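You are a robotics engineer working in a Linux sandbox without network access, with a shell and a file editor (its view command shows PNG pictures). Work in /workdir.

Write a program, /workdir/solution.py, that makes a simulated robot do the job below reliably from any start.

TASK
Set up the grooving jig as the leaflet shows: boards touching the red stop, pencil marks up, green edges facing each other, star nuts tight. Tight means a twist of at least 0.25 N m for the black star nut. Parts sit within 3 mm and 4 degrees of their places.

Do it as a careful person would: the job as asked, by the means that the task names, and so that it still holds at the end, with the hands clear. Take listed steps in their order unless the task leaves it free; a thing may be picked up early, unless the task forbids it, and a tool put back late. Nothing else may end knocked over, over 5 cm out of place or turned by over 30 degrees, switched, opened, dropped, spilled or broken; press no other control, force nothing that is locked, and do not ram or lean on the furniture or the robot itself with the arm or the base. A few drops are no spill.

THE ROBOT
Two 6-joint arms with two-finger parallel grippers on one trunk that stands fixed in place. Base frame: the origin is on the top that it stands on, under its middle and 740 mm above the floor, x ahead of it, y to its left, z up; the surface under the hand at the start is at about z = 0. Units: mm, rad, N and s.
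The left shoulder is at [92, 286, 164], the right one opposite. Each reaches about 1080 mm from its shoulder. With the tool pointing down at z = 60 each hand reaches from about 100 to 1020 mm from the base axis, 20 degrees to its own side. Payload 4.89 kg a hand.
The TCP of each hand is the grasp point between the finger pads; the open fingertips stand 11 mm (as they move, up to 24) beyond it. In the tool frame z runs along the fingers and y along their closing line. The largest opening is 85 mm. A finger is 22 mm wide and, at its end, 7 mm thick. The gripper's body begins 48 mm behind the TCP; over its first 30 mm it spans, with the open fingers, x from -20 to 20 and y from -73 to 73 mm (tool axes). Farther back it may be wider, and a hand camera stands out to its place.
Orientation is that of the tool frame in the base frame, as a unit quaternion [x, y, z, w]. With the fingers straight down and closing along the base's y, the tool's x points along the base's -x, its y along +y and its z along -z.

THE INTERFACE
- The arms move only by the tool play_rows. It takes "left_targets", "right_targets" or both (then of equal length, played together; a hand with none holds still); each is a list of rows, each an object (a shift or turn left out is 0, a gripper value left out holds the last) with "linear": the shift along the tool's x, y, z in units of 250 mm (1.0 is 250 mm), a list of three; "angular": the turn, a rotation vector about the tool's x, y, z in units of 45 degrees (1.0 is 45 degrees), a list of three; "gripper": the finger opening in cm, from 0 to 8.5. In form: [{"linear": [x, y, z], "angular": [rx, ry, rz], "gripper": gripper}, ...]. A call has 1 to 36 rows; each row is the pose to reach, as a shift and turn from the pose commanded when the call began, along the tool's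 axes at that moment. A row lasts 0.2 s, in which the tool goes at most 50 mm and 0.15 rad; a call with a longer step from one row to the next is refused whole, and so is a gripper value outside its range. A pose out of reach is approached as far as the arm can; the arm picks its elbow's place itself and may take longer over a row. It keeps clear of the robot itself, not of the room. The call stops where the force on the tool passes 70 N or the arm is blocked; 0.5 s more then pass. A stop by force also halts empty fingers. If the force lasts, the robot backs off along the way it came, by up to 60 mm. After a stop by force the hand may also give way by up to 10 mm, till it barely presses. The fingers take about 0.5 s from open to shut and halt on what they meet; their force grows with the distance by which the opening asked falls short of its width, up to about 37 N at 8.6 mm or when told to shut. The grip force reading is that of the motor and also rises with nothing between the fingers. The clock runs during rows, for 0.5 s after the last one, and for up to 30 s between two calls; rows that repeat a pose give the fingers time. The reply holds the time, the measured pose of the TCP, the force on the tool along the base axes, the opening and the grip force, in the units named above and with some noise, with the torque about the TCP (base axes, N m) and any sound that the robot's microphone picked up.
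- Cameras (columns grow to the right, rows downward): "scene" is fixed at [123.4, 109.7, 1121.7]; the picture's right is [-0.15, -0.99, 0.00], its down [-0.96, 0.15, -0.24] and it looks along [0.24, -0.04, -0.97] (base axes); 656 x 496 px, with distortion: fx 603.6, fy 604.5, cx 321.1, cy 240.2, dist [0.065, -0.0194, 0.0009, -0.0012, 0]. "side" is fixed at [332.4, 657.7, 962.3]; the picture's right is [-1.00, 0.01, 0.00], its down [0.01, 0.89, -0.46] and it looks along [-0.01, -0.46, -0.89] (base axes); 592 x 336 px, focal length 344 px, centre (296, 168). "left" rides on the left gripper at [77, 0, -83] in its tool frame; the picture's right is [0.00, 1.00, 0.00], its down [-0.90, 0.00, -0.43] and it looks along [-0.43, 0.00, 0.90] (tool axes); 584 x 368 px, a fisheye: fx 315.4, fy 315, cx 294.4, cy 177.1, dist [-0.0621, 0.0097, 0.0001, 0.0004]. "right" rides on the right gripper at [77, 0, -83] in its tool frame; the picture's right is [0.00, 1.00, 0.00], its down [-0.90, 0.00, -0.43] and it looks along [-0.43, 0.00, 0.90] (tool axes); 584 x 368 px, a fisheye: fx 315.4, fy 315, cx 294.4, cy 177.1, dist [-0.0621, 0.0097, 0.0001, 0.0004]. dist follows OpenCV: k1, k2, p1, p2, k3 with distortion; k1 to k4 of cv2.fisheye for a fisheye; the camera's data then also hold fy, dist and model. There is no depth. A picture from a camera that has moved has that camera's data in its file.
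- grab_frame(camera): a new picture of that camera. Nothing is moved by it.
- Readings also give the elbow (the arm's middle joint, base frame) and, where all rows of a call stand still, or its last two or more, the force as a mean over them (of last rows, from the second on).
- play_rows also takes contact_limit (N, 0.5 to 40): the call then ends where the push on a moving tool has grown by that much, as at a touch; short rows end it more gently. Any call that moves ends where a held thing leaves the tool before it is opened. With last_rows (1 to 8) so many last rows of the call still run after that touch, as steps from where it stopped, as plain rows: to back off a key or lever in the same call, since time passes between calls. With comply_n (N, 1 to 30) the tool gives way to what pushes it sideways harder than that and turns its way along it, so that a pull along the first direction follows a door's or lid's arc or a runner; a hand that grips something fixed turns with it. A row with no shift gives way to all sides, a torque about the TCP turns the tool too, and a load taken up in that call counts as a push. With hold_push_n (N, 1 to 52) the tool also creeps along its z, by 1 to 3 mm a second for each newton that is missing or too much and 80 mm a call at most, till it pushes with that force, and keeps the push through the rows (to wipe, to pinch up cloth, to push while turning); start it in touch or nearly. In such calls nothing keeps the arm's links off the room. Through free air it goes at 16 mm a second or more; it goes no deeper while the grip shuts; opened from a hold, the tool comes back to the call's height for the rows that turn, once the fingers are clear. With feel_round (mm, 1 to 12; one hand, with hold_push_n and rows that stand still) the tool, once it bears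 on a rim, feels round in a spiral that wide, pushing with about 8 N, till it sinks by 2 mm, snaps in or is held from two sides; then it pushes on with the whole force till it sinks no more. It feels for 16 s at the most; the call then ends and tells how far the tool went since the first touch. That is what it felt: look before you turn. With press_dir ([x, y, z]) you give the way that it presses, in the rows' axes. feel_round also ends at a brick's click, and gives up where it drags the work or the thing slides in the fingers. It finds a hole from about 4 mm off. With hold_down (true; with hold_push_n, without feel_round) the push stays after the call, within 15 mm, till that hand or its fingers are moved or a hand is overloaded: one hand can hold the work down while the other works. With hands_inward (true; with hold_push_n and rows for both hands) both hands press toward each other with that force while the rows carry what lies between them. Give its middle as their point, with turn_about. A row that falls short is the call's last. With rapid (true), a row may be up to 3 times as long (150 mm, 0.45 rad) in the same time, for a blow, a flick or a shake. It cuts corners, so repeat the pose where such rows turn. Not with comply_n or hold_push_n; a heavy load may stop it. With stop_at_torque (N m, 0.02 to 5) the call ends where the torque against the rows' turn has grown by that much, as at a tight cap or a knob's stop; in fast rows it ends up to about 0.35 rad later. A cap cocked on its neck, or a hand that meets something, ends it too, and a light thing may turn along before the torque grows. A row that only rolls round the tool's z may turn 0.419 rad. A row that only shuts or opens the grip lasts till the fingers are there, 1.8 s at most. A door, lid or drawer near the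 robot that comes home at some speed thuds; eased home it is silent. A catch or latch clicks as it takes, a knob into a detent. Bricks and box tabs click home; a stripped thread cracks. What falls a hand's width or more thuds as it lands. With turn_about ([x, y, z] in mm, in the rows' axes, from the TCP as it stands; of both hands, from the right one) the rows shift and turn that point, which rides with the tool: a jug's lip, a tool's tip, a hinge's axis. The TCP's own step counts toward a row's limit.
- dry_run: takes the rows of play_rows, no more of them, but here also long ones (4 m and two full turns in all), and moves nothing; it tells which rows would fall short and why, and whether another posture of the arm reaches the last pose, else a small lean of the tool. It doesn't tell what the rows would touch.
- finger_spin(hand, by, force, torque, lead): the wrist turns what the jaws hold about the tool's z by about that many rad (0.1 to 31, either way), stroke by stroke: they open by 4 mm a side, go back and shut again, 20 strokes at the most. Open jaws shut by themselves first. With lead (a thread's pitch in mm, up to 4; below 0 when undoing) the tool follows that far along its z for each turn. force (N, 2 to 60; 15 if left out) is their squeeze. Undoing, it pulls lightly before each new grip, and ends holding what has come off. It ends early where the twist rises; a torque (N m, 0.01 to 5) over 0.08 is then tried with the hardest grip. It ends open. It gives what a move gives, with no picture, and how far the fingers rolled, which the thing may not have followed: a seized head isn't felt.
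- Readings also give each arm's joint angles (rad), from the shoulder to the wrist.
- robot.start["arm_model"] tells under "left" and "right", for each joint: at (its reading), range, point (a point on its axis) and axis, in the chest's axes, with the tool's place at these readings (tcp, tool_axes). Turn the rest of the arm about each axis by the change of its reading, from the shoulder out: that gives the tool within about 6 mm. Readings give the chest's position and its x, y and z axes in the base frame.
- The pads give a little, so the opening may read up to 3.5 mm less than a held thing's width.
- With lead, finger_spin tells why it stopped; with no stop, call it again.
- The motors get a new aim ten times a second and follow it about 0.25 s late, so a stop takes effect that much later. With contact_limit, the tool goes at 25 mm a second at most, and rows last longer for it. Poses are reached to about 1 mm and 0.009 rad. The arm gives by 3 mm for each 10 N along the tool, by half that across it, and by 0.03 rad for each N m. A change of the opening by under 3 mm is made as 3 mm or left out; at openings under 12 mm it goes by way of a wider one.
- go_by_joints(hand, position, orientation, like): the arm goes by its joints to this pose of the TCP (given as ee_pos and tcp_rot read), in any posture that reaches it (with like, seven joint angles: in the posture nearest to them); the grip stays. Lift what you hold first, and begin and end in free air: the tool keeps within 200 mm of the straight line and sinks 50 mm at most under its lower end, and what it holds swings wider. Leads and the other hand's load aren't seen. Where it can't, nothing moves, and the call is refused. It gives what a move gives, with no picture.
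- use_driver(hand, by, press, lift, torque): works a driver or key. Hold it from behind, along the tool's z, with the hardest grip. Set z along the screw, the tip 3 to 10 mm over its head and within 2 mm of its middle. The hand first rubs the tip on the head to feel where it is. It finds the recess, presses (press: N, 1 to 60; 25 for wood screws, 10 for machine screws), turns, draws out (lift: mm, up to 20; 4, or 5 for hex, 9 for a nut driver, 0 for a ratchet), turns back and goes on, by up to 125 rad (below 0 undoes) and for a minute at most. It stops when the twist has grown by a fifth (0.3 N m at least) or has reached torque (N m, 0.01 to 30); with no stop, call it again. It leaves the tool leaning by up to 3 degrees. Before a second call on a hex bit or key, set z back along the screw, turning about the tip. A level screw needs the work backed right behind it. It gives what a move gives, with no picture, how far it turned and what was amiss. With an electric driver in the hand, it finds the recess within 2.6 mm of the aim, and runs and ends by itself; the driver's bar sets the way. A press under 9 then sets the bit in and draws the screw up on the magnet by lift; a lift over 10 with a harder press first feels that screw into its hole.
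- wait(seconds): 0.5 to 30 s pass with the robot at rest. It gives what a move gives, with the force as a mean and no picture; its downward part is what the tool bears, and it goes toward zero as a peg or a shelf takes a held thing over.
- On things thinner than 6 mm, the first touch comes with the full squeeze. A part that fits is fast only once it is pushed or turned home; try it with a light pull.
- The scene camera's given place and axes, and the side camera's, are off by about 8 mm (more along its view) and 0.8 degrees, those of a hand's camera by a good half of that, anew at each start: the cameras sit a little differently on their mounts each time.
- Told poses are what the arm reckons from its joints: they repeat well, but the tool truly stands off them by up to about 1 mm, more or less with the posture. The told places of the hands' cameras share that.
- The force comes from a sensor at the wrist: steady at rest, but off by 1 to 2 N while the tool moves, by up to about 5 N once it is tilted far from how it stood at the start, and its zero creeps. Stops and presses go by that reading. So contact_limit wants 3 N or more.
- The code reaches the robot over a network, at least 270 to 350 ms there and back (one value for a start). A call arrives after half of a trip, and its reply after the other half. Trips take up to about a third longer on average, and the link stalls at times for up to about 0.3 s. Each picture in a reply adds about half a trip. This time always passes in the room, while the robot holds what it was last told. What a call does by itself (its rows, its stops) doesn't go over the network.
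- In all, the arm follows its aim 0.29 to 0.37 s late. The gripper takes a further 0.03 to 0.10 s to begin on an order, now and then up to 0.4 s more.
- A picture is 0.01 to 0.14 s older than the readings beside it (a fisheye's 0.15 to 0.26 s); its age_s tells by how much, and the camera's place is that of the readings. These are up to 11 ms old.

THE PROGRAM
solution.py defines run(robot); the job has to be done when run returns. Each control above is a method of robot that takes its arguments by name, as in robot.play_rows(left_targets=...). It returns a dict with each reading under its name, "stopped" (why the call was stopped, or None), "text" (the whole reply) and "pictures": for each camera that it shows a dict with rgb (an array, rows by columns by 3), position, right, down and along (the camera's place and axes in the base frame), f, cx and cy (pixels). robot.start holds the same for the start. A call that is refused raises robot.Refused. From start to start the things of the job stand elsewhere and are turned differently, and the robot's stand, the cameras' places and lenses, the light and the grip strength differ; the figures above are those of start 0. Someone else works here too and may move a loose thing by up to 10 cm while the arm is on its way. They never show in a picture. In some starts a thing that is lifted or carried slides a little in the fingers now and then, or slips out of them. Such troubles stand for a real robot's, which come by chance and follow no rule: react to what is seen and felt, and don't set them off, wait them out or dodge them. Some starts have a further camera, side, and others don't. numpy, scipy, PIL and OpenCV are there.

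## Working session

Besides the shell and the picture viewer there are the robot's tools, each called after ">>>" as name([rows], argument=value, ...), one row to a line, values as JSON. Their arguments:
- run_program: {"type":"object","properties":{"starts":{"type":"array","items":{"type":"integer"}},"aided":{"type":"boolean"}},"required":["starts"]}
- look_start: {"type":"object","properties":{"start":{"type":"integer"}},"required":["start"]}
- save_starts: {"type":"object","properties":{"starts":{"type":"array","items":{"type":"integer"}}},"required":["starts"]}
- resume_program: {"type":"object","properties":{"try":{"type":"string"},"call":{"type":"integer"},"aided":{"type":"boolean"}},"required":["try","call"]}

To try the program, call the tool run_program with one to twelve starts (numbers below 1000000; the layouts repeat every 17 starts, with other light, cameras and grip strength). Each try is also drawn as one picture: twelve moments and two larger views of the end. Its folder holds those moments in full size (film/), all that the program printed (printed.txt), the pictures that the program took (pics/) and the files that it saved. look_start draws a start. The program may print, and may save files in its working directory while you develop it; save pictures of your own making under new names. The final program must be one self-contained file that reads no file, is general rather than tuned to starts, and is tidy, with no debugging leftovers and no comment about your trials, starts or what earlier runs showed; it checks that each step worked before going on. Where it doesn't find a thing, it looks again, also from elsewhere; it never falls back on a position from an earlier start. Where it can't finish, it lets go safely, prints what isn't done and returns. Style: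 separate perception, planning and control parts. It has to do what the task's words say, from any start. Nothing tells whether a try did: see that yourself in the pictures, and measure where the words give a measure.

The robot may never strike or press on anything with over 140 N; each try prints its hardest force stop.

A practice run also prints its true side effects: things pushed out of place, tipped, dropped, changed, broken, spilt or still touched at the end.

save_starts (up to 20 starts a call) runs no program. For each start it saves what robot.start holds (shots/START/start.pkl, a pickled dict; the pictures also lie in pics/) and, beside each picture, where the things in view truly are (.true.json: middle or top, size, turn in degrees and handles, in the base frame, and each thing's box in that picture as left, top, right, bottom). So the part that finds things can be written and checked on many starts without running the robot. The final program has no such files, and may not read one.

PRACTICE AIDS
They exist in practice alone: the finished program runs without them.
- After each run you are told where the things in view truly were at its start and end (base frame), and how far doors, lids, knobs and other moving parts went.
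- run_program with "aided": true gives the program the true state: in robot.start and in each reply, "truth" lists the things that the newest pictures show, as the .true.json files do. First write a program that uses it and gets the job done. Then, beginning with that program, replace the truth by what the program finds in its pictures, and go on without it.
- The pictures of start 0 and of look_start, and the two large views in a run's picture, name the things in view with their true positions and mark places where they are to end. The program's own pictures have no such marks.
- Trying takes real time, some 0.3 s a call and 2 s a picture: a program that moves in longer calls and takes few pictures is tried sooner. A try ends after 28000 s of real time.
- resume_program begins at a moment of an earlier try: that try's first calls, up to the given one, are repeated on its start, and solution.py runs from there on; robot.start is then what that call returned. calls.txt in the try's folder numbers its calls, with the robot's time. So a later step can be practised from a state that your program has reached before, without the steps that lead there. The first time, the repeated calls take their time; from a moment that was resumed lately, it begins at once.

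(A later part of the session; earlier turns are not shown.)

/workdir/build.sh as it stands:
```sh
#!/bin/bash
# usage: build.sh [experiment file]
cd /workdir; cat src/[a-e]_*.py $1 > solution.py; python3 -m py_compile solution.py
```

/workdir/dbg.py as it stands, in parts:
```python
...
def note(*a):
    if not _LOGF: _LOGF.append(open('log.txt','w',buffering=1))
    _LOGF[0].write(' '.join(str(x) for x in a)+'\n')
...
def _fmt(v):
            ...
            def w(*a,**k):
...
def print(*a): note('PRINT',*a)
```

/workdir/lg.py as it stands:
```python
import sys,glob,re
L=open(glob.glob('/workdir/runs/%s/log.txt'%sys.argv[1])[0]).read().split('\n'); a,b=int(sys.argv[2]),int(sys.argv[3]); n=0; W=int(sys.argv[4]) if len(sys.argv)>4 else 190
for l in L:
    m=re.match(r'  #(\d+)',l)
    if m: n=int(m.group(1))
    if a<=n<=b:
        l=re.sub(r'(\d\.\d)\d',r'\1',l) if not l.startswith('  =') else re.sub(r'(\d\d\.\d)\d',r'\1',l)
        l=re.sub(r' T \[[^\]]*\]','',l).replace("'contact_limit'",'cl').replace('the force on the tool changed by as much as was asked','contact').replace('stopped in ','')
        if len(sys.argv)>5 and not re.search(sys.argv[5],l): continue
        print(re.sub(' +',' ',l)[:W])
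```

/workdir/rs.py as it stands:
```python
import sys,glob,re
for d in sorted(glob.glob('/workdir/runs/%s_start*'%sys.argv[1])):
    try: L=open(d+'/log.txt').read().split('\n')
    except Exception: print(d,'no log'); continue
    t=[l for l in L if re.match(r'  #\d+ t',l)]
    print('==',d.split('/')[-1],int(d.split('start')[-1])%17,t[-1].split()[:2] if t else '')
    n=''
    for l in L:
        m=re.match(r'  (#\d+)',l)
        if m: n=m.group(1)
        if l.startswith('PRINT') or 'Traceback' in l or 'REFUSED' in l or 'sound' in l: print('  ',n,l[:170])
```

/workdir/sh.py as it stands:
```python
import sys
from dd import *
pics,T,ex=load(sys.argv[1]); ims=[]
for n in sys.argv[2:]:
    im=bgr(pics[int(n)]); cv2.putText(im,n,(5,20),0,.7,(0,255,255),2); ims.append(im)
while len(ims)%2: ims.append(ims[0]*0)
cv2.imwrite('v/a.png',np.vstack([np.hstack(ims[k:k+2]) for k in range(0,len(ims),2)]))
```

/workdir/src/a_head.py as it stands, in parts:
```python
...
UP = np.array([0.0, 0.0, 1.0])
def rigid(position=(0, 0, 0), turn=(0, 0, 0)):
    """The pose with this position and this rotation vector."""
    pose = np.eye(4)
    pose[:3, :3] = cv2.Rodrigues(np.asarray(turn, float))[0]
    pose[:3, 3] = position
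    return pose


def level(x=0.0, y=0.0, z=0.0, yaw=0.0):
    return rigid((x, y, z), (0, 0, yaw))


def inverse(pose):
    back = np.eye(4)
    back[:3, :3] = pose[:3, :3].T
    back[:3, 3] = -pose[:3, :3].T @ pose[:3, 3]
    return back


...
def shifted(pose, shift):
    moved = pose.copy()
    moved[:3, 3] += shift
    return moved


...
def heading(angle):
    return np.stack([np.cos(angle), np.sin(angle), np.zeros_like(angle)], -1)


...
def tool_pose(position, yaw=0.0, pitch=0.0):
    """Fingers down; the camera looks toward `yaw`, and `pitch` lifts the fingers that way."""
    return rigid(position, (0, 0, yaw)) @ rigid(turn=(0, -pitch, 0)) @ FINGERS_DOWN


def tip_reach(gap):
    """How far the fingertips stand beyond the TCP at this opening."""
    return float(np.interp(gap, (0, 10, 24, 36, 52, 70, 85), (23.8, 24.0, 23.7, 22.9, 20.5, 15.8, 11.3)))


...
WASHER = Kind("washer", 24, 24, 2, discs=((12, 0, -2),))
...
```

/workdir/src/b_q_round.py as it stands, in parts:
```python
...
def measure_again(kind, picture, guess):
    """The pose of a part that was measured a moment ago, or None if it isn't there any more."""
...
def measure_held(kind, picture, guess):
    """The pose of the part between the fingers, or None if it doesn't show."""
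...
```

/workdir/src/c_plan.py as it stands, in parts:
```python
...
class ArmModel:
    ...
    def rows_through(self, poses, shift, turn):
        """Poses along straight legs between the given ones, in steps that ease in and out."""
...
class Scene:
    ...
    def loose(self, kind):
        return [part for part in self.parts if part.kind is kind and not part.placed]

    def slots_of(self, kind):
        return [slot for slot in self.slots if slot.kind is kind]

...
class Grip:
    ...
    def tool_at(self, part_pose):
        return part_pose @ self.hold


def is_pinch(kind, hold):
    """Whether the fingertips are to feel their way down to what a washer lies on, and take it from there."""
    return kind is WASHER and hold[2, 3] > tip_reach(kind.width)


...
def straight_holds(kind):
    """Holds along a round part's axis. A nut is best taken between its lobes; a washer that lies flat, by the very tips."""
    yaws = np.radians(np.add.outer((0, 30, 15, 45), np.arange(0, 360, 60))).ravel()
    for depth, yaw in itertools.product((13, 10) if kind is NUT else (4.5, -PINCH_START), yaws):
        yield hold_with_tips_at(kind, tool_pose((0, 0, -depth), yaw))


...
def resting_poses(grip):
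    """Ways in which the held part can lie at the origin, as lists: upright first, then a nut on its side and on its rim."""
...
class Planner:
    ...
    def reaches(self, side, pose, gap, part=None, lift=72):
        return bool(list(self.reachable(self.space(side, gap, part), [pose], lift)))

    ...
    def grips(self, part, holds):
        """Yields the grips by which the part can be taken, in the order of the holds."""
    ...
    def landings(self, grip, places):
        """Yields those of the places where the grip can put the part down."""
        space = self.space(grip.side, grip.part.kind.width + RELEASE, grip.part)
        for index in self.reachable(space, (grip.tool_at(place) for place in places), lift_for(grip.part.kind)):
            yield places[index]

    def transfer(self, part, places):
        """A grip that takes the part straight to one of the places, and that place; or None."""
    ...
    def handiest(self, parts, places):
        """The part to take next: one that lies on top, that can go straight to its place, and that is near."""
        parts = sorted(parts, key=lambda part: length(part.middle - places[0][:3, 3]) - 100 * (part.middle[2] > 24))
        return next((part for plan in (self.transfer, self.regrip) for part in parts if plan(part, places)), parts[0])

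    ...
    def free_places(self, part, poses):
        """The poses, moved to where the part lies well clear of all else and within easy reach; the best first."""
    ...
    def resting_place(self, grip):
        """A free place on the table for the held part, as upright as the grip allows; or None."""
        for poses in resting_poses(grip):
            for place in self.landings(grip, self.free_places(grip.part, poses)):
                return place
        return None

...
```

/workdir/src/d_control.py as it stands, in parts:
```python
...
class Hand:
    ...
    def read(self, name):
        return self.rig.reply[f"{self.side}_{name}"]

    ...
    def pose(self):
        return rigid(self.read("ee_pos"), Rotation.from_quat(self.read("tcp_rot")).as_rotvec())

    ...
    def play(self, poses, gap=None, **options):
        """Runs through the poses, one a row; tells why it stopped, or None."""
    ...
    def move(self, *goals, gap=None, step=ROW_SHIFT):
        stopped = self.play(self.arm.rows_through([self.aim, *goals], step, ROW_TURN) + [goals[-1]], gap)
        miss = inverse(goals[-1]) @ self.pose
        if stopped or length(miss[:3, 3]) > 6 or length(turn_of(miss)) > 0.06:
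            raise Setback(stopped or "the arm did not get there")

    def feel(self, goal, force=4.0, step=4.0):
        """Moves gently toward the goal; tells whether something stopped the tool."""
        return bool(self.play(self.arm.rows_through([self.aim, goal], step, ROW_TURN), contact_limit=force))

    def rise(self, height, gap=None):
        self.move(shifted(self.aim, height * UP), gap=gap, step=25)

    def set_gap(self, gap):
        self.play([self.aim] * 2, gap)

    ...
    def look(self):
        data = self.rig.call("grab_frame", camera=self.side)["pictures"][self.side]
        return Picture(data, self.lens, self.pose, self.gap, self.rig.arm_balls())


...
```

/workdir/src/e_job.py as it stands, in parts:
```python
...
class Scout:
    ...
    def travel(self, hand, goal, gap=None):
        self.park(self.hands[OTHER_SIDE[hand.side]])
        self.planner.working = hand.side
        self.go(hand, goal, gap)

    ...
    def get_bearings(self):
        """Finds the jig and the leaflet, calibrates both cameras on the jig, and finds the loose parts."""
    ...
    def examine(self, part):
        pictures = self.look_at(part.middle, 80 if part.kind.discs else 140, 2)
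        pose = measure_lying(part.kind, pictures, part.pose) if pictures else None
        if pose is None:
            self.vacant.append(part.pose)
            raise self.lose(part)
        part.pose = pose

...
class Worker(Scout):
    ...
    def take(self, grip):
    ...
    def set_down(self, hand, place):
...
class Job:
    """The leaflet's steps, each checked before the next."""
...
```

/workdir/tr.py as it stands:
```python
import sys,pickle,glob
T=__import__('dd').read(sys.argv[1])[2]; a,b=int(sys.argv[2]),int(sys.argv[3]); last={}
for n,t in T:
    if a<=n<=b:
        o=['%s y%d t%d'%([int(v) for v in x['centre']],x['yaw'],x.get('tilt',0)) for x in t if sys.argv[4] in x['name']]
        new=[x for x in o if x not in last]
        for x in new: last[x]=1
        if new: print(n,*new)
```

```bash
cd /workdir && cat > exp_w.py <<'E'
def run(robot):
    import builtins
    try:
        job=Job(robot); w=job.worker; sc=w.scene; pl=w.planner
        w.get_bearings()
        slot=sc.slots_of(WASHER)[0]; places=[sc.jig@slot.pose@level(yaw=t) for t in slot.turns]
        part=pl.handiest(sc.loose(WASHER),places); w.examine(part)
        grip=pl.transfer(part,places)[0]; hand=w.take(grip)
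        place=pl.resting_place(grip); w.set_down(hand,place)
        out=[]
        variants=[(o,g,s) for s in (30,) for o,g in [(0.0,22.5),(-1,22.5),(-2.5,22.5),(0,14),(-1,14),(-2.5,14),(-4,14),(-4,21),(-6,21),(-6,14),(0.5,22.5)]]+[(0,22.5,26.5),(-1.5,14,26.5),(-2.5,21,45)]
        for off,ask,start in variants:
            w.examine(part)
            g=next(pl.grips(part,[h for h in straight_holds(WASHER) if is_pinch(WASHER,h)])); hand=w.hands[g.side]
            goal=g.tool_at(part.pose)
            w.travel(hand,shifted(goal,40*UP),start)
            p=measure_again(WASHER,hand.look(),part.pose)
            if p is not None: part.pose=p
            goal=g.tool_at(part.pose)
            hand.move(shifted(goal,6*UP))
            hand.feel(shifted(goal,-9*UP),step=1.5)
            z0=hand.pose[2,3]; f0=hand.read('force')[2]
            hand.play([shifted(hand.aim,off*UP)]*2); f1=hand.read('force')[2]
            hand.play([hand.aim]*2,ask); z1=hand.pose[2,3]; f2=hand.read('force')[2]; g1=hand.gap; gf=hand.read('grip_force')
            hand.rise(60); g2=hand.gap
            a=hand.aim; hand.move(shifted(a,(40,0,0)),shifted(a,(0,40,0)),a); g3=hand.gap; gf3=hand.read('grip_force')
            pic=hand.look()
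            hold=inverse(part.pose)@shifted(goal,(z0-goal[2,3])*UP)
            m=measure_held(WASHER,pic,pic.tool@inverse(hold))
            s='off %.1f ask %.1f start %.0f: z0 %.1f f %.1f %.1f %.1f z1 %.1f gap %.1f %.1f %.1f gf %.0f %.0f pic%d held %s'%(off,ask,start,z0,f0,f1,f2,z1,g1,g2,g3,gf,gf3,pic.n,None if m is None else _fmt(inverse(pic.tool)@m))
            note('PRINT',s)
            hand.move(shifted(goal,6*UP)); hand.feel(shifted(goal,-9*UP),step=1.5); hand.rise(0.5); hand.set_gap(31); hand.rise(50)
    except Exception: note(_tb.format_exc()); builtins.print(_tb.format_exc()[-500:])
E
./build.sh "dbg.py exp_w.py"
```

```text
(no output)
```

>>> run_program(starts=[4,7], aided=true)

```text
start 4: the program ran to its end; ended at 133 s after 50 calls; force stops 0; side effects: groove washer1 is still touched; picture: runs/014_start4/film.png
truly, at the start (base frame, mm): penciled maple board middle [262.0, 113.0, 8.0], turned 9.0 degrees; walnut fence strip middle [379.0, 354.0, 8.0], turned 1.0 degrees; green-edged guide rail middle [309.0, -453.0, 6.0], turned -74.0 degrees; penciled maple board middle [329.0, 218.0, 8.0], turned -4.0 degrees; walnut fence strip middle [352.0, -359.0, 8.0], turned -8.0 degrees; green-edged guide rail middle [308.0, -576.0, 6.0], turned 109.0 degrees; wide washer middle [524.0, -84.0, 18.0], turned -90.0 degrees; wide washer middle [524.0, -128.0, 18.0], turned -90.0 degrees; wide washer middle [525.0, -172.0, 18.0], turned -90.0 degrees; wide washer middle [525.0, -216.0, 18.0], turned -90.0 degrees; black star nut middle [542.0, 90.0, 13.0], turned -6.0 degrees; black star nut middle [527.0, -276.0, 22.0], turned -8.0 degrees; black star nut middle [468.0, 95.0, 13.0], turned -108.0 degrees; black star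 nut middle [526.0, -411.0, 13.0], turned -15.0 degrees; grooving jig leaflet middle [681.0, -100.0, 133.0], turned -90.0 degrees; hardware board middle [525.0, -150.0, 9.0], turned -90.0 degrees
truly, at the end (base frame, mm): penciled maple board middle [262.0, 113.0, 8.0], turned 9.0 degrees; walnut fence strip middle [379.0, 354.0, 8.0], turned 1.0 degrees; green-edged guide rail middle [309.0, -453.0, 6.0], turned -74.0 degrees; penciled maple board middle [329.0, 218.0, 8.0], turned -4.0 degrees; walnut fence strip middle [352.0, -359.0, 8.0], turned -8.0 degrees; green-edged guide rail middle [308.0, -576.0, 6.0], turned 109.0 degrees; wide washer middle [524.0, -83.0, 92.0], turned -89.0 degrees; wide washer middle [524.0, -128.0, 18.0], turned -90.0 degrees; wide washer middle [525.0, -172.0, 18.0], turned -90.0 degrees; wide washer middle [525.0, -216.0, 18.0], turned -90.0 degrees; black star nut middle [542.0, 90.0, 13.0], turned -6.0 degrees; black star nut middle [527.0, -276.0, 22.0], turned -8.0 degrees; black star nut middle [468.0, 95.0, 13.0], turned -108.0 degrees; black star nut middle [526.0, -411.0, 13.0], turned -15.0 degrees; hardware board middle [525.0, -150.0, 9.0], turned -90.0 degrees; grooving jig leaflet middle [681.0, -100.0, 133.0], turned -90.0 degrees
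 try: r=f(*a,**k)
           ~^^^^^^^^
  File "solution.py", line 1887, in set_down
    height = self.carry_over(hand, place, 40)
  File "solution.py", line 1875, in carry_over
    height = max(least, lift_for(kind) - kind.underside(place))
                                         ~~~~~~~~~~~~~~^^^^^^^
  File "solution.py", line 175, in underside
    return pose[2, 3] + min(height * pose[2, 2] - radius * length(pose[2, :2])
           ~~~~^^^^^^
TypeError: 'NoneType' object is not subscriptable

start 7: the program ran to its end; ended at 124 s after 50 calls; force stops 0; side effects: groove washer4 is still touched; picture: runs/014_start7/film.png
truly, at the start (base frame, mm): penciled maple board middle [370.0, 143.0, 8.0], turned 0.0 degrees; walnut fence strip middle [316.0, 362.0, 8.0], turned 158.0 degrees; green-edged guide rail middle [328.0, -415.0, 6.0], turned 86.0 degrees; penciled maple board middle [373.0, 222.0, 8.0], turned 1.0 degrees; walnut fence strip middle [333.0, -350.0, 8.0], turned 3.0 degrees; green-edged guide rail middle [452.0, -551.0, 6.0], turned 67.0 degrees; wide washer middle [520.0, -67.0, 18.0], turned -88.0 degrees; wide washer middle [522.0, -111.0, 18.0], turned -88.0 degrees; wide washer middle [524.0, -155.0, 18.0], turned -88.0 degrees; wide washer middle [525.0, -199.0, 18.0], turned -88.0 degrees; black star nut middle [532.0, 55.0, 22.0], turned -55.0 degrees; black star nut middle [457.0, 65.0, 15.0], turned -68.0 degrees; black star nut middle [457.0, -276.0, 15.0], turned 58.0 degrees; black star nut middle [450.0, -135.0, 15.0], turned -175.0 degrees; grooving jig leaflet middle [679.0, -120.0, 133.0], turned -90.0 degrees; hardware board middle [523.0, -133.0, 9.0], turned -88.0 degrees
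truly, at the end (base frame, mm): penciled maple board middle [370.0, 143.0, 8.0], turned 0.0 degrees; walnut fence strip middle [316.0, 362.0, 8.0], turned 158.0 degrees; green-edged guide rail middle [328.0, -415.0, 6.0], turned 86.0 degrees; penciled maple board middle [373.0, 222.0, 8.0], turned 1.0 degrees; walnut fence strip middle [333.0, -350.0, 8.0], turned 3.0 degrees; green-edged guide rail middle [452.0, -551.0, 6.0], turned 67.0 degrees; wide washer middle [520.0, -67.0, 18.0], turned -88.0 degrees; wide washer middle [522.0, -111.0, 18.0], turned -88.0 degrees; wide washer middle [524.0, -155.0, 18.0], turned -88.0 degrees; wide washer middle [524.0, -199.0, 92.0], turned -84.0 degrees; black star nut middle [532.0, 55.0, 22.0], turned -55.0 degrees; black star nut middle [457.0, 65.0, 15.0], turned -68.0 degrees; black star nut middle [457.0, -276.0, 15.0], turned 58.0 degrees; black star nut middle [450.0, -135.0, 15.0], turned -175.0 degrees; hardware board middle [523.0, -133.0, 9.0], turned -88.0 degrees; grooving jig leaflet middle [679.0, -120.0, 133.0], turned -90.0 degrees
 try: r=f(*a,**k)
           ~^^^^^^^^
  File "solution.py", line 1887, in set_down
    height = self.carry_over(hand, place, 40)
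  File "solution.py", line 1875, in carry_over
    height = max(least, lift_for(kind) - kind.underside(place))
                                         ~~~~~~~~~~~~~~^^^^^^^
  File "solution.py", line 175, in underside
    return pose[2, 3] + min(height * pose[2, 2] - radius * length(pose[2, :2])
           ~~~~^^^^^^
TypeError: 'NoneType' object is not subscriptable
```

```bash
cd /workdir && python3 rs.py 014
```

```text
== 014_start4 4 ['#49', 't132.2']
   #50 Traceback (most recent call last):
== 014_start7 7 ['#49', 't123.7']
   #50 Traceback (most recent call last):
```

```bash
cd /workdir && python3 - <<'E'
s=open('exp_w.py').read()
s=s.replace("place=pl.resting_place(grip); w.set_down(hand,place)","place=next(pl.landings(grip,[shifted(p,5*UP) for p in pl.free_places(part,next(resting_poses(grip)))])); w.set_down(hand,place); part.pose=shifted(place,-5*UP)")
open('exp_w.py','w').write(s)
E
./build.sh "dbg.py exp_w.py"
```

```text
(no output)
```

>>> run_program(starts=[4], aided=true)

```text
start 4: the program ran to its end; ended at 396 s after 177 calls; force stops 0; side effects: none; picture: runs/015_start4/film.png
truly, at the start (base frame, mm): penciled maple board middle [262.0, 113.0, 8.0], turned 9.0 degrees; walnut fence strip middle [379.0, 354.0, 8.0], turned 1.0 degrees; green-edged guide rail middle [309.0, -453.0, 6.0], turned -74.0 degrees; penciled maple board middle [329.0, 218.0, 8.0], turned -4.0 degrees; walnut fence strip middle [352.0, -359.0, 8.0], turned -8.0 degrees; green-edged guide rail middle [308.0, -576.0, 6.0], turned 109.0 degrees; wide washer middle [524.0, -84.0, 18.0], turned -90.0 degrees; wide washer middle [524.0, -128.0, 18.0], turned -90.0 degrees; wide washer middle [525.0, -172.0, 18.0], turned -90.0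 degrees; wide washer middle [525.0, -216.0, 18.0], turned -90.0 degrees; black star nut middle [542.0, 90.0, 13.0], turned -6.0 degrees; black star nut middle [527.0, -276.0, 22.0], turned -8.0 degrees; black star nut middle [468.0, 95.0, 13.0], turned -108.0 degrees; black star nut middle [526.0, -411.0, 13.0], turned -15.0 degrees; grooving jig leaflet middle [681.0, -100.0, 133.0], turned -90.0 degrees; hardware board middle [525.0, -150.0, 9.0], turned -90.0 degrees
truly, at the end (base frame, mm): penciled maple board middle [262.0, 113.0, 8.0], turned 9.0 degrees; walnut fence strip middle [379.0, 354.0, 8.0], turned 1.0 degrees; green-edged guide rail middle [309.0, -453.0, 6.0], turned -74.0 degrees; penciled maple board middle [329.0, 218.0, 8.0], turned -4.0 degrees; walnut fence strip middle [352.0, -359.0, 8.0], turned -8.0 degrees; green-edged guide rail middle [308.0, -576.0, 6.0], turned 109.0 degrees; wide washer middle [509.0, -514.0, 1.0], turned -98.0 degrees; wide washer middle [524.0, -128.0, 18.0], turned -90.0 degrees; wide washer middle [525.0, -172.0, 18.0], turned -90.0 degrees; wide washer middle [525.0, -216.0, 18.0], turned -90.0 degrees; black star nut middle [542.0, 90.0, 13.0], turned -6.0 degrees; black star nut middle [527.0, -276.0, 22.0], turned -8.0 degrees; black star nut middle [468.0, 95.0, 13.0], turned -108.0 degrees; black star nut middle [526.0, -411.0, 13.0], turned -15.0 degrees; hardware board middle [525.0, -150.0, 9.0], turned -90.0 degrees; pointed walnut brace middle [387.0, 727.0, 15.0], turned 0.0 degrees
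recent call last):
  File "solution.py", line 2355, in run
    hand.rise(60); g2=hand.gap
    ~~~~~~~~~^^^^
  File "solution.py", line 1627, in rise
    self.move(shifted(self.aim, height * UP), gap=gap, step=25)
    ~~~~~~~~~^^^^^^^^^^^^^^^^^^^^^^^^^^^^^^^^^^^^^^^^^^^^^^^^^^
  File "solution.py", line 1620, in move
    raise Setback(stopped or "the arm did not get there")
<run_path>.Setback: stopped in row 4 (right hand): the held thing left the tool; the commanded pose is now the measured one
```

```bash
cd /workdir && python3 rs.py 015
```

```text
== 015_start4 4 ['#177', 't396.2']
   #69 PRINT off 0.0 ask 22.5 start 30: z0 23.6 f 1.3 0.8 5.0 z1 25.3 gap 22.8 22.8 22.8 gf 1 0 pic25 held None
   #87 PRINT off -1.0 ask 22.5 start 30: z0 23.7 f 0.9 2.7 6.7 z1 25.1 gap 24.0 23.6 23.6 gf 0 0 pic29 held None
   #105 PRINT off -2.5 ask 22.5 start 30: z0 23.5 f 0.9 5.6 12.1 z1 25.4 gap 23.2 22.8 22.8 gf 1 0 pic33 held None
   #124 PRINT off 0.0 ask 14.0 start 30: z0 23.6 f 0.1 -0.4 8.3 z1 26.1 gap 14.0 14.0 14.0 gf 0 0 pic37 held None
   #143 PRINT off -1.0 ask 14.0 start 30: z0 23.9 f 0.6 2.5 10.7 z1 26.1 gap 13.6 13.6 13.6 gf 0 0 pic41 held None
   #161 PRINT off -2.5 ask 14.0 start 30: z0 23.8 f 0.8 5.0 1.9 z1 26.3 gap 14.8 14.8 14.8 gf 0 0 pic45 held None
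   #177 Traceback (most recent call last):
```

```bash
cd /workdir && python3 lg.py 015_start4 171 177 200 '#' ; python3 tr.py 015_start4 50 177 washer | grep -v " 18\]" | head -30; python3 lg.py 015_start4 78 84 200 '#'; python3 sh.py 015_start4 24 25
```

```text
 #171 t386.7 r 33r <508.3 -513.5 68.8 y22.1 t179.8> F [0.8 0.6 0.1] gap 30.4 0.0 
 #172 look right pic48 <508.3 -513.5 68.8 y22.1 t179.8>
 #173 t388.6 r 2r <508.4 -513.7 34.3 y22.2 t179.8> F [1. 0.5 0.8] gap 30.4 0.0 
 #174 t391.5 r 11r {cl: 4.0} <508.7 -513.8 23.8 y22.2 t179.8> F [0.6 0.9 0.7] gap 30.4 0.1 STOP row 10 (right hand): contact; the commanded pose now lies on the row's line, as far along as 
 #175 t392.9 r 2r <508.8 -513.9 23.7 y22.2 t179.8> F [-1.4 2.1 10.7] gap 30.4 0.9 
 #176 t394.7 r 2r <509.1 -513.9 26.3 y22.1 t179.7> F [-4.9 0. 17.7] gap 10.8 4.5 
 #177 t396.2 r 5r <508.6 -513.9 69.3 y22.2 t179.8> F [ 0.5 0.6 -0.7] gap 13.6 0.0 STOP row 4 (right hand): the held thing left the tool; the commanded pose is now the measured one
51 [508, -512, 76] y-97 t1
53 [509, -511, 35] y-98 t1
54 [508, -512, 3] y-97 t1
55 [508, -513, 1] y-98 t0
66 [508, -513, 1] y-98 t1
84 [509, -512, 1] y-98 t1
85 [509, -512, 1] y-98 t0
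91 [509, -511, 1] y-98 t0
128 [508, -512, 1] y-98 t0
140 [509, -513, 1] y-97 t0
141 [508, -513, 1] y-97 t0
158 [509, -514, 1] y-98 t0
 #78 look right pic27 <507.8 -512.5 81.8 y-90.1 t179.8>
 #79 t191.4 r 36r <508.4 -512.6 69.5 y-1.8 t179.8> F [ 0.3 -0.1 0.2] gap 29.6 0.0 
 #80 look right pic28 <508.4 -512.6 69.5 y-1.8 t179.8>
 #81 t193.4 r 2r <508.2 -512.8 34.7 y-1.8 t179.8> F [0. 0.7 0. ] gap 29.6 0.2 
 #82 t196.3 r 11r {cl: 4.0} <508.4 -512.7 23.7 y-1.8 t179.8> F [0.6 0.8 0.9] gap 29.6 0.1 STOP row 11 (right hand): contact; the commanded pose now lies on the row's line, as far along as 
 #83 t197.8 r 2r <508.4 -512.7 23.7 y-1.8 t179.8> F [0.2 0.8 2.7] gap 29.6 0.1 
 #84 t200.1 r 2r <508.9 -512.5 25.1 y-1.7 t180.0> F [-1.6 0.7 6.7] gap 24.0 0.2 
```

View /workdir/v/a.png

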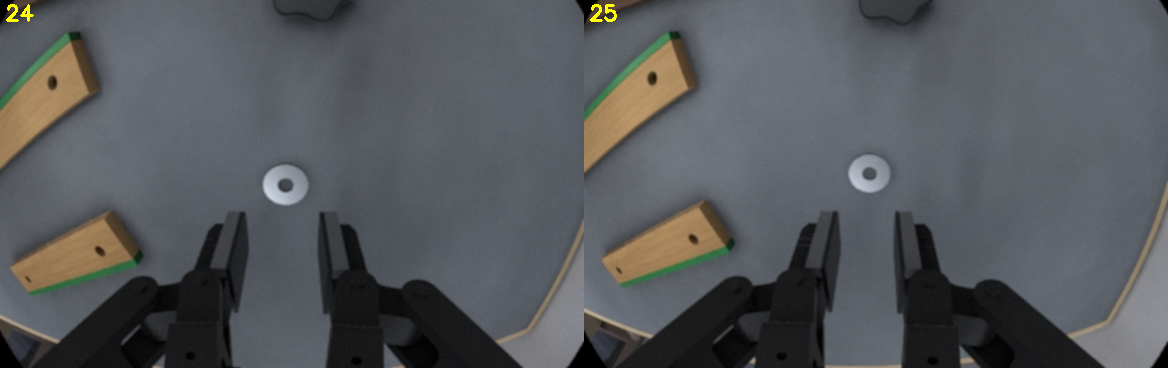

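```bash
cd /workdir && grep -H "left the tool" runs/0{09,10,12,13}_*/log.txt | cut -c1-200; echo; grep -H "has slipped" runs/0{09,10,12,13}_*/log.txt | grep PRINT | cut -c1-150; ls runs/012_start75 runs/012_start81
```

```text
runs/010_start77/log.txt:  #205 t448.3  r 13r  <248.80 -55.90 114.10 y178.51 t179.20> F [ 0.2 -0.2  0.2] T [0.04 0.01 0.02] gap 30.4 0.1 STOP stopped in row 10 (right hand): the held thing left the to
runs/010_start77/log.txt:! Setback in line_up stopped in row 10 (right hand): the held thing left the tool; the commanded pose is now the measured one
runs/010_start77/log.txt:! Setback in slip_over_studs stopped in row 10 (right hand): the held thing left the tool; the commanded pose is now the measured one
runs/010_start77/log.txt:PRINT guide rail 1: stopped in row 10 (right hand): the held thing left the tool; the commanded pose is now the measured one
runs/010_start77/log.txt:  #472 t1247.4  r 6r  <440.10 -139.80 110.70 y-178.50 t167.94> F [ 0.8  0.  -1.1] T [ 0.    0.15 -0.05] gap 29.2 0.1 STOP stopped in row 6 (right hand): the held thing left th
runs/010_start77/log.txt:! Setback in take stopped in row 6 (right hand): the held thing left the tool; the commanded pose is now the measured one
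runs/010_start77/log.txt:PRINT star nut 3: stopped in row 6 (right hand): the held thing left the tool; the commanded pose is now the measured one
runs/012_start5/log.txt:  #51 t133.4  r 13r  <284.50 68.90 128.40 y-25.40 t179.64> F [0.4 0.1 0.3] T [0.   0.05 0.01] gap 42.0 0.2 STOP stopped in row 4 (right hand): the held thing left the tool; the
runs/012_start5/log.txt:! Setback in line_up stopped in row 4 (right hand): the held thing left the tool; the commanded pose is now the measured one
runs/012_start5/log.txt:! Setback in lay stopped in row 4 (right hand): the held thing left the tool; the commanded pose is now the measured one
runs/012_start5/log.txt:PRINT board 1: stopped in row 4 (right hand): the held thing left the tool; the commanded pose is now the measured one
runs/012_start5/log.txt:  #68 t183.2  l 36r  <297.50 -128.10 126.90 y-89.92 t179.53> F [-0.1  0.4  0.2] T [-0.06 -0.01 -0.01] gap 42.4 0.0 STOP stopped in row 36 (left hand): the held thing left the t
runs/012_start5/log.txt:! Setback in line_up stopped in row 36 (left hand): the held thing left the tool; the commanded pose is now the measured one
runs/012_start5/log.txt:! Setback in lay stopped in row 36 (left hand): the held thing left the tool; the commanded pose is now the measured one
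runs/012_start5/log.txt:PRINT board 1: stopped in row 36 (left hand): the held thing left the tool; the commanded pose is now the measured one
runs/012_start78/log.txt:  #50 t141.1  l 7r  <412.30 225.40 128.00 y0.69 t179.77> F [-0.3  0.1 -0.8] T [-0.02 -0.04 -0.01] gap 42.5 0.0 STOP stopped in row 7 (left hand): the held thing left the tool;
runs/012_start78/log.txt:! Setback in take stopped in row 7 (left hand): the held thing left the tool; the commanded pose is now the measured one
runs/012_start78/log.txt:PRINT board 1: stopped in row 7 (left hand): the held thing left the tool; the commanded pose is now the measured one
runs/012_start78/log.txt:  #349 t878.0  r 36r  <288.60 -447.60 115.10 y23.33 t166.23> F [ 0.7  0.6 -0.4] T [-0.11  0.07  0.04] gap 30.1 0.0 STOP stopped in row 4 (right hand): the held thing left the 
runs/012_start78/log.txt:! Setback in set_down stopped in row 4 (right hand): the held thing left the tool; the commanded pose is now the measured one
runs/012_start78/log.txt:PRINT guide rail 2: stopped in row 4 (right hand): the held thing left the tool; the commanded pose is now the measured one
runs/012_start78/log.txt:  #412 t1012.0  r 2r  <508.30 -22.20 43.40 y90.32 t179.84> F [0.  1.3 1.5] T [-0.13 -0.04  0.03] gap 13.9 0.1 STOP stopped in row 2 (right hand): the held thing left the tool;
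runs/013_start5/log.txt:  #548 t1211.2  r 2r  <455.60 -130.80 26.00 y0.34 t179.51> F [-0.5 -0.1  1.4] T [ 0.07 -0.15  0.02] gap 13.9 0.1 STOP stopped in row 2 (right hand): the held thing left the too
runs/013_start81/log.txt:  #760 t1712.3  l 2r  <475.50 -17.10 35.30 y-60.67 t179.84> F [0.4 0.3 1.5] T [-0.09  0.06  0.02] gap 13.7 0.1 STOP stopped in row 2 (left hand): the held thing left the tool;

runs/012_start75:
pics
printed.txt
solution.py

runs/012_start81:
pics
printed.txt
solution.py
```

```bash
cd /workdir && cat > exp_w.py <<'E'
def run(robot):
    import builtins
    try:
        job=Job(robot); w=job.worker; sc=w.scene; pl=w.planner
        w.get_bearings()
        slot=sc.slots_of(WASHER)[0]; places=[sc.jig@slot.pose@level(yaw=t) for t in slot.turns]
        part=pl.handiest(sc.loose(WASHER),places); w.examine(part)
        grip=pl.transfer(part,places)[0]; hand=w.take(grip)
        place=next(pl.landings(grip,[shifted(p,5*UP) for p in pl.free_places(part,next(resting_poses(grip)))])); w.set_down(hand,place); part.pose=shifted(place,-5*UP)
        which=int(round(robot.start['right_ee_pos'][2]))
        jy=sc.jig[1,3]
        # off, ask, start, pitch, aside
        A=[(0,22.5,30,0,40),(0.5,23,30,0,0),(0.5,21,30,0,0),(0.9,22,30,0,0),(0.4,22,26,0,0),(0.4,25,30,0,0),(0.4,22,30,8,0),(0.4,22,30,0,9),(0.4,22,30,0,12),(0.4,22,30,0,14)]
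        B=[(0.3,22,30,20,0),(0.3,14,30,20,0),(0.3,22,30,35,0),(0.3,14,30,35,0),(-1,22,30,35,0),(0.3,22,30,50,0),(0.3,14,30,50,0),(-1,22,30,50,0),(0.3,22,30,-35,0),(0.3,22,30,-50,0)]
        variants=A if part.pose[0,3]>505 and part.pose[0,3]<512 and part.pose[1,3]<-505 else B
        for off,ask,start,pitch,aside in variants:
          try:
            w.examine(part)
            pr=np.radians(pitch)
            for yaw in np.radians((0,45,-45,90,-90,135,-135,180)):
                corner=np.sign(pitch)*(11-0.5)
                tips=tool_pose(part.middle*(1,1,0)+1.5*UP+aside*heading(yaw),yaw,pr)@rigid((-corner,0,0))
                if (tips@rigid((corner,0,0)))[2,3]>(tips@rigid((-corner,0,0)))[2,3]: tips=tips@rigid((2*corner,0,0))
                goal=tips@rigid((0,0,-tip_reach(24)))
                if pl.reaches(hand.side,shifted(goal,3*UP),start,part): break
            else: note('PRINT no reach',pitch); continue
            rel=goal[:3,3]-part.pose[:3,3]
            w.travel(hand,shifted(goal,40*UP),start)
            p=measure_again(WASHER,hand.look(),part.pose)
            if p is not None: part.pose=p
            goal[:2,3]=(part.pose[:3,3]+rel)[:2]
            hand.move(shifted(goal,5*UP))
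            hand.feel(shifted(goal,-7*UP),step=1.0)
            z0=hand.pose[2,3]; f0=hand.read('force')[2]
            hand.play([shifted(hand.aim,off*UP)]*2); f1=hand.read('force')[2]; z01=hand.pose[2,3]
            hand.play([hand.aim]*2,ask); z1=hand.pose[2,3]; f2=hand.read('force')[2]; g1=hand.gap; gf=hand.read('grip_force')
            pic0=hand.look()
            st=hand.play(hand.arm.rows_through([hand.aim,shifted(hand.aim,50*UP)],15,0.1)); g2=hand.gap; gf3=hand.read('grip_force')
            pic=hand.look()
            s='off %.1f ask %.1f start %.0f pitch %d aside %d: z0 %.1f (%.1f) +%.1f f %.1f %.1f %.1f z1 +%.1f gap %.1f %.1f gf %.0f %.0f pic%d %s'%(off,ask,start,pitch,aside,z0,z0-goal[2,3],z01-z0,f0,f1,f2,z1-z0,g1,g2,gf,gf3,pic.n,(st or '')[30:60])
            note('PRINT',s)
            if gf3>5:
                hand.move(shifted(goal,6*UP)); hand.feel(shifted(goal,-9*UP),step=1.5); hand.rise(0.5); hand.set_gap(31); hand.rise(50)
          except Setback as e: note('PRINT',e)
    except Exception: note(_tb.format_exc()); builtins.print(_tb.format_exc()[-500:])
E
./build.sh "dbg.py exp_w.py"
```

```text
(no output)
```

>>> run_program(starts=[4,7], aided=true)

```text
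start 4: the program ran to its end; ended at 337 s after 169 calls; force stops 0; side effects: groove washer1 is still touched; picture: runs/016_start4/film.png
truly, at the start (base frame, mm): penciled maple board middle [262.0, 113.0, 8.0], turned 9.0 degrees; walnut fence strip middle [379.0, 354.0, 8.0], turned 1.0 degrees; green-edged guide rail middle [309.0, -453.0, 6.0], turned -74.0 degrees; penciled maple board middle [329.0, 218.0, 8.0], turned -4.0 degrees; walnut fence strip middle [352.0, -359.0, 8.0], turned -8.0 degrees; green-edged guide rail middle [308.0, -576.0, 6.0], turned 109.0 degrees; wide washer middle [524.0, -84.0, 18.0], turned -90.0 degrees; wide washer middle [524.0, -128.0, 18.0], turned -90.0 degrees; wide washer middle [525.0, -172.0, 18.0], turned -90.0 degrees; wide washer middle [525.0, -216.0, 18.0], turned -90.0 degrees; black star nut middle [542.0, 90.0, 13.0], turned -6.0 degrees; black star nut middle [527.0, -276.0, 22.0], turned -8.0 degrees; black star nut middle [468.0, 95.0, 13.0], turned -108.0 degrees; black star nut middle [526.0, -411.0, 13.0], turned -15.0 degrees; grooving jig leaflet middle [681.0, -100.0, 133.0], turned -90.0 degrees; hardware board middle [525.0, -150.0, 9.0], turned -90.0 degrees
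truly, at the end (base frame, mm): penciled maple board middle [262.0, 113.0, 8.0], turned 9.0 degrees; walnut fence strip middle [379.0, 354.0, 8.0], turned 1.0 degrees; green-edged guide rail middle [309.0, -453.0, 6.0], turned -74.0 degrees; penciled maple board middle [329.0, 218.0, 8.0], turned -4.0 degrees; walnut fence strip middle [352.0, -359.0, 8.0], turned -8.0 degrees; green-edged guide rail middle [308.0, -576.0, 6.0], turned 109.0 degrees; wide washer middle [475.0, -508.0, 51.0], turned 116.0 degrees; wide washer middle [524.0, -128.0, 18.0], turned -90.0 degrees; wide washer middle [525.0, -172.0, 18.0], turned -90.0 degrees; wide washer middle [525.0, -216.0, 18.0], turned -90.0 degrees; black star nut middle [542.0, 90.0, 13.0], turned -6.0 degrees; black star nut middle [527.0, -276.0, 22.0], turned -8.0 degrees; black star nut middle [468.0, 95.0, 13.0], turned -108.0 degrees; black star nut middle [526.0, -411.0, 13.0], turned -15.0 degrees; hardware board middle [525.0, -150.0, 9.0], turned -90.0 degrees; pointed walnut brace middle [387.0, 727.0, 15.0], turned 0.0 degrees

start 7: the program ran to its end; ended at 322 s after 164 calls; force stops 0; side effects: none; picture: runs/016_start7/film.png
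truly, at the start (base frame, mm): penciled maple board middle [370.0, 143.0, 8.0], turned 0.0 degrees; walnut fence strip middle [316.0, 362.0, 8.0], turned 158.0 degrees; green-edged guide rail middle [328.0, -415.0, 6.0], turned 86.0 degrees; penciled maple board middle [373.0, 222.0, 8.0], turned 1.0 degrees; walnut fence strip middle [333.0, -350.0, 8.0], turned 3.0 degrees; green-edged guide rail middle [452.0, -551.0, 6.0], turned 67.0 degrees; wide washer middle [520.0, -67.0, 18.0], turned -88.0 degrees; wide washer middle [522.0, -111.0, 18.0], turned -88.0 degrees; wide washer middle [524.0, -155.0, 18.0], turned -88.0 degrees; wide washer middle [525.0, -199.0, 18.0], turned -88.0 degrees; black star nut middle [532.0, 55.0, 22.0], turned -55.0 degrees; black star nut middle [457.0, 65.0, 15.0], turned -68.0 degrees; black star nut middle [457.0, -276.0, 15.0], turned 58.0 degrees; black star nut middle [450.0, -135.0, 15.0], turned -175.0 degrees; grooving jig leaflet middle [679.0, -120.0, 133.0], turned -90.0 degrees; hardware board middle [523.0, -133.0, 9.0], turned -88.0 degrees
truly, at the end (base frame, mm): penciled maple board middle [370.0, 143.0, 8.0], turned 0.0 degrees; walnut fence strip middle [316.0, 362.0, 8.0], turned 158.0 degrees; green-edged guide rail middle [328.0, -415.0, 6.0], turned 86.0 degrees; penciled maple board middle [373.0, 222.0, 8.0], turned 1.0 degrees; walnut fence strip middle [333.0, -350.0, 8.0], turned 3.0 degrees; green-edged guide rail middle [452.0, -551.0, 6.0], turned 67.0 degrees; wide washer middle [506.0, -443.0, 1.0], turned -67.0 degrees; wide washer middle [522.0, -111.0, 18.0], turned -88.0 degrees; wide washer middle [524.0, -155.0, 18.0], turned -88.0 degrees; wide washer middle [525.0, -199.0, 18.0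], turned -88.0 degrees; black star nut middle [532.0, 55.0, 22.0], turned -55.0 degrees; black star nut middle [457.0, 65.0, 15.0], turned -68.0 degrees; black star nut middle [457.0, -276.0, 15.0], turned 58.0 degrees; black star nut middle [450.0, -135.0, 15.0], turned -175.0 degrees; hardware board middle [523.0, -133.0, 9.0], turned -88.0 degrees; grooving jig leaflet middle [679.0, -120.0, 133.0], turned -90.0 degrees
```

```bash
cd /workdir && python3 rs.py 016
```

```text
== 016_start4 4 ['#168', 't336.8']
   #69 PRINT off 0.3 ask 22.0 start 30 pitch 20 aside 0: z0 25.9 (-1.5) +0.0 f 1.5 1.1 2.8 z1 +0.6 gap 22.4 21.6 gf 1 0 pic26 
   #82 PRINT off 0.3 ask 14.0 start 30 pitch 20 aside 0: z0 26.0 (-1.4) +0.0 f 1.1 0.8 5.8 z1 +2.0 gap 14.4 14.4 gf 0 0 pic31 
   #95 PRINT off 0.3 ask 22.0 start 30 pitch 35 aside 0: z0 25.4 (-1.5) +0.0 f 1.6 1.0 1.8 z1 +0.4 gap 22.4 22.4 gf 0 1 pic36 
   #108 PRINT off 0.3 ask 14.0 start 30 pitch 35 aside 0: z0 25.2 (-1.7) +0.0 f 0.6 0.4 0.1 z1 +0.4 gap 22.4 22.4 gf 39 39 pic41 
   #126 PRINT off -1.0 ask 22.0 start 30 pitch 35 aside 0: z0 25.6 (-1.3) +0.0 f 0.8 3.5 5.3 z1 +0.4 gap 22.4 22.4 gf 8 8 pic46 
   #135 PRINT no reach 50
   #139 PRINT no reach 50
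   #143 PRINT no reach 50
   #156 PRINT off 0.3 ask 22.0 start 30 pitch -35 aside 0: z0 25.5 (-1.4) +0.1 f 0.0 -0.2 -0.3 z1 +0.5 gap 22.4 22.4 gf 1 0 pic57 
   #169 PRINT off 0.3 ask 22.0 start 30 pitch -50 aside 0: z0 23.5 (-1.3) +0.1 f -0.8 -0.9 0.2 z1 +0.4 gap 22.4 22.4 gf 0 1 pic62 
== 016_start7 7 ['#163', 't321.6']
   #69 PRINT off 0.3 ask 22.0 start 30 pitch 20 aside 0: z0 26.1 (-1.3) +0.0 f 0.1 -0.2 1.9 z1 +0.5 gap 22.8 21.6 gf 2 0 pic26 
   #82 PRINT off 0.3 ask 14.0 start 30 pitch 20 aside 0: z0 25.9 (-1.5) +0.1 f 0.2 0.2 4.5 z1 +1.7 gap 13.9 13.9 gf 0 0 pic31 
   #95 PRINT off 0.3 ask 22.0 start 30 pitch 35 aside 0: z0 25.8 (-1.1) +0.0 f 0.3 -0.1 1.1 z1 +0.3 gap 21.9 21.9 gf 1 1 pic36 
   #108 PRINT off 0.3 ask 14.0 start 30 pitch 35 aside 0: z0 25.5 (-1.4) +0.0 f -0.4 -0.2 -0.3 z1 +0.7 gap 21.9 21.9 gf 24 25 pic41 
   #126 PRINT off -1.0 ask 22.0 start 30 pitch 35 aside 0: z0 25.8 (-1.1) +0.0 f 0.1 2.0 4.0 z1 +0.4 gap 22.4 22.4 gf 0 0 pic46 
   #130 PRINT no reach 50
   #134 PRINT no reach 50
   #138 PRINT no reach 50
   #151 PRINT off 0.3 ask 22.0 start 30 pitch -35 aside 0: z0 25.6 (-1.3) +0.0 f 0.6 0.3 1.9 z1 +0.4 gap 22.4 22.4 gf 0 0 pic57 
   #164 PRINT off 0.3 ask 22.0 start 30 pitch -50 aside 0: z0 23.7 (-1.1) +0.0 f 2.2 1.7 1.4 z1 +0.4 gap 22.4 22.4 gf 0 0 pic62 
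```

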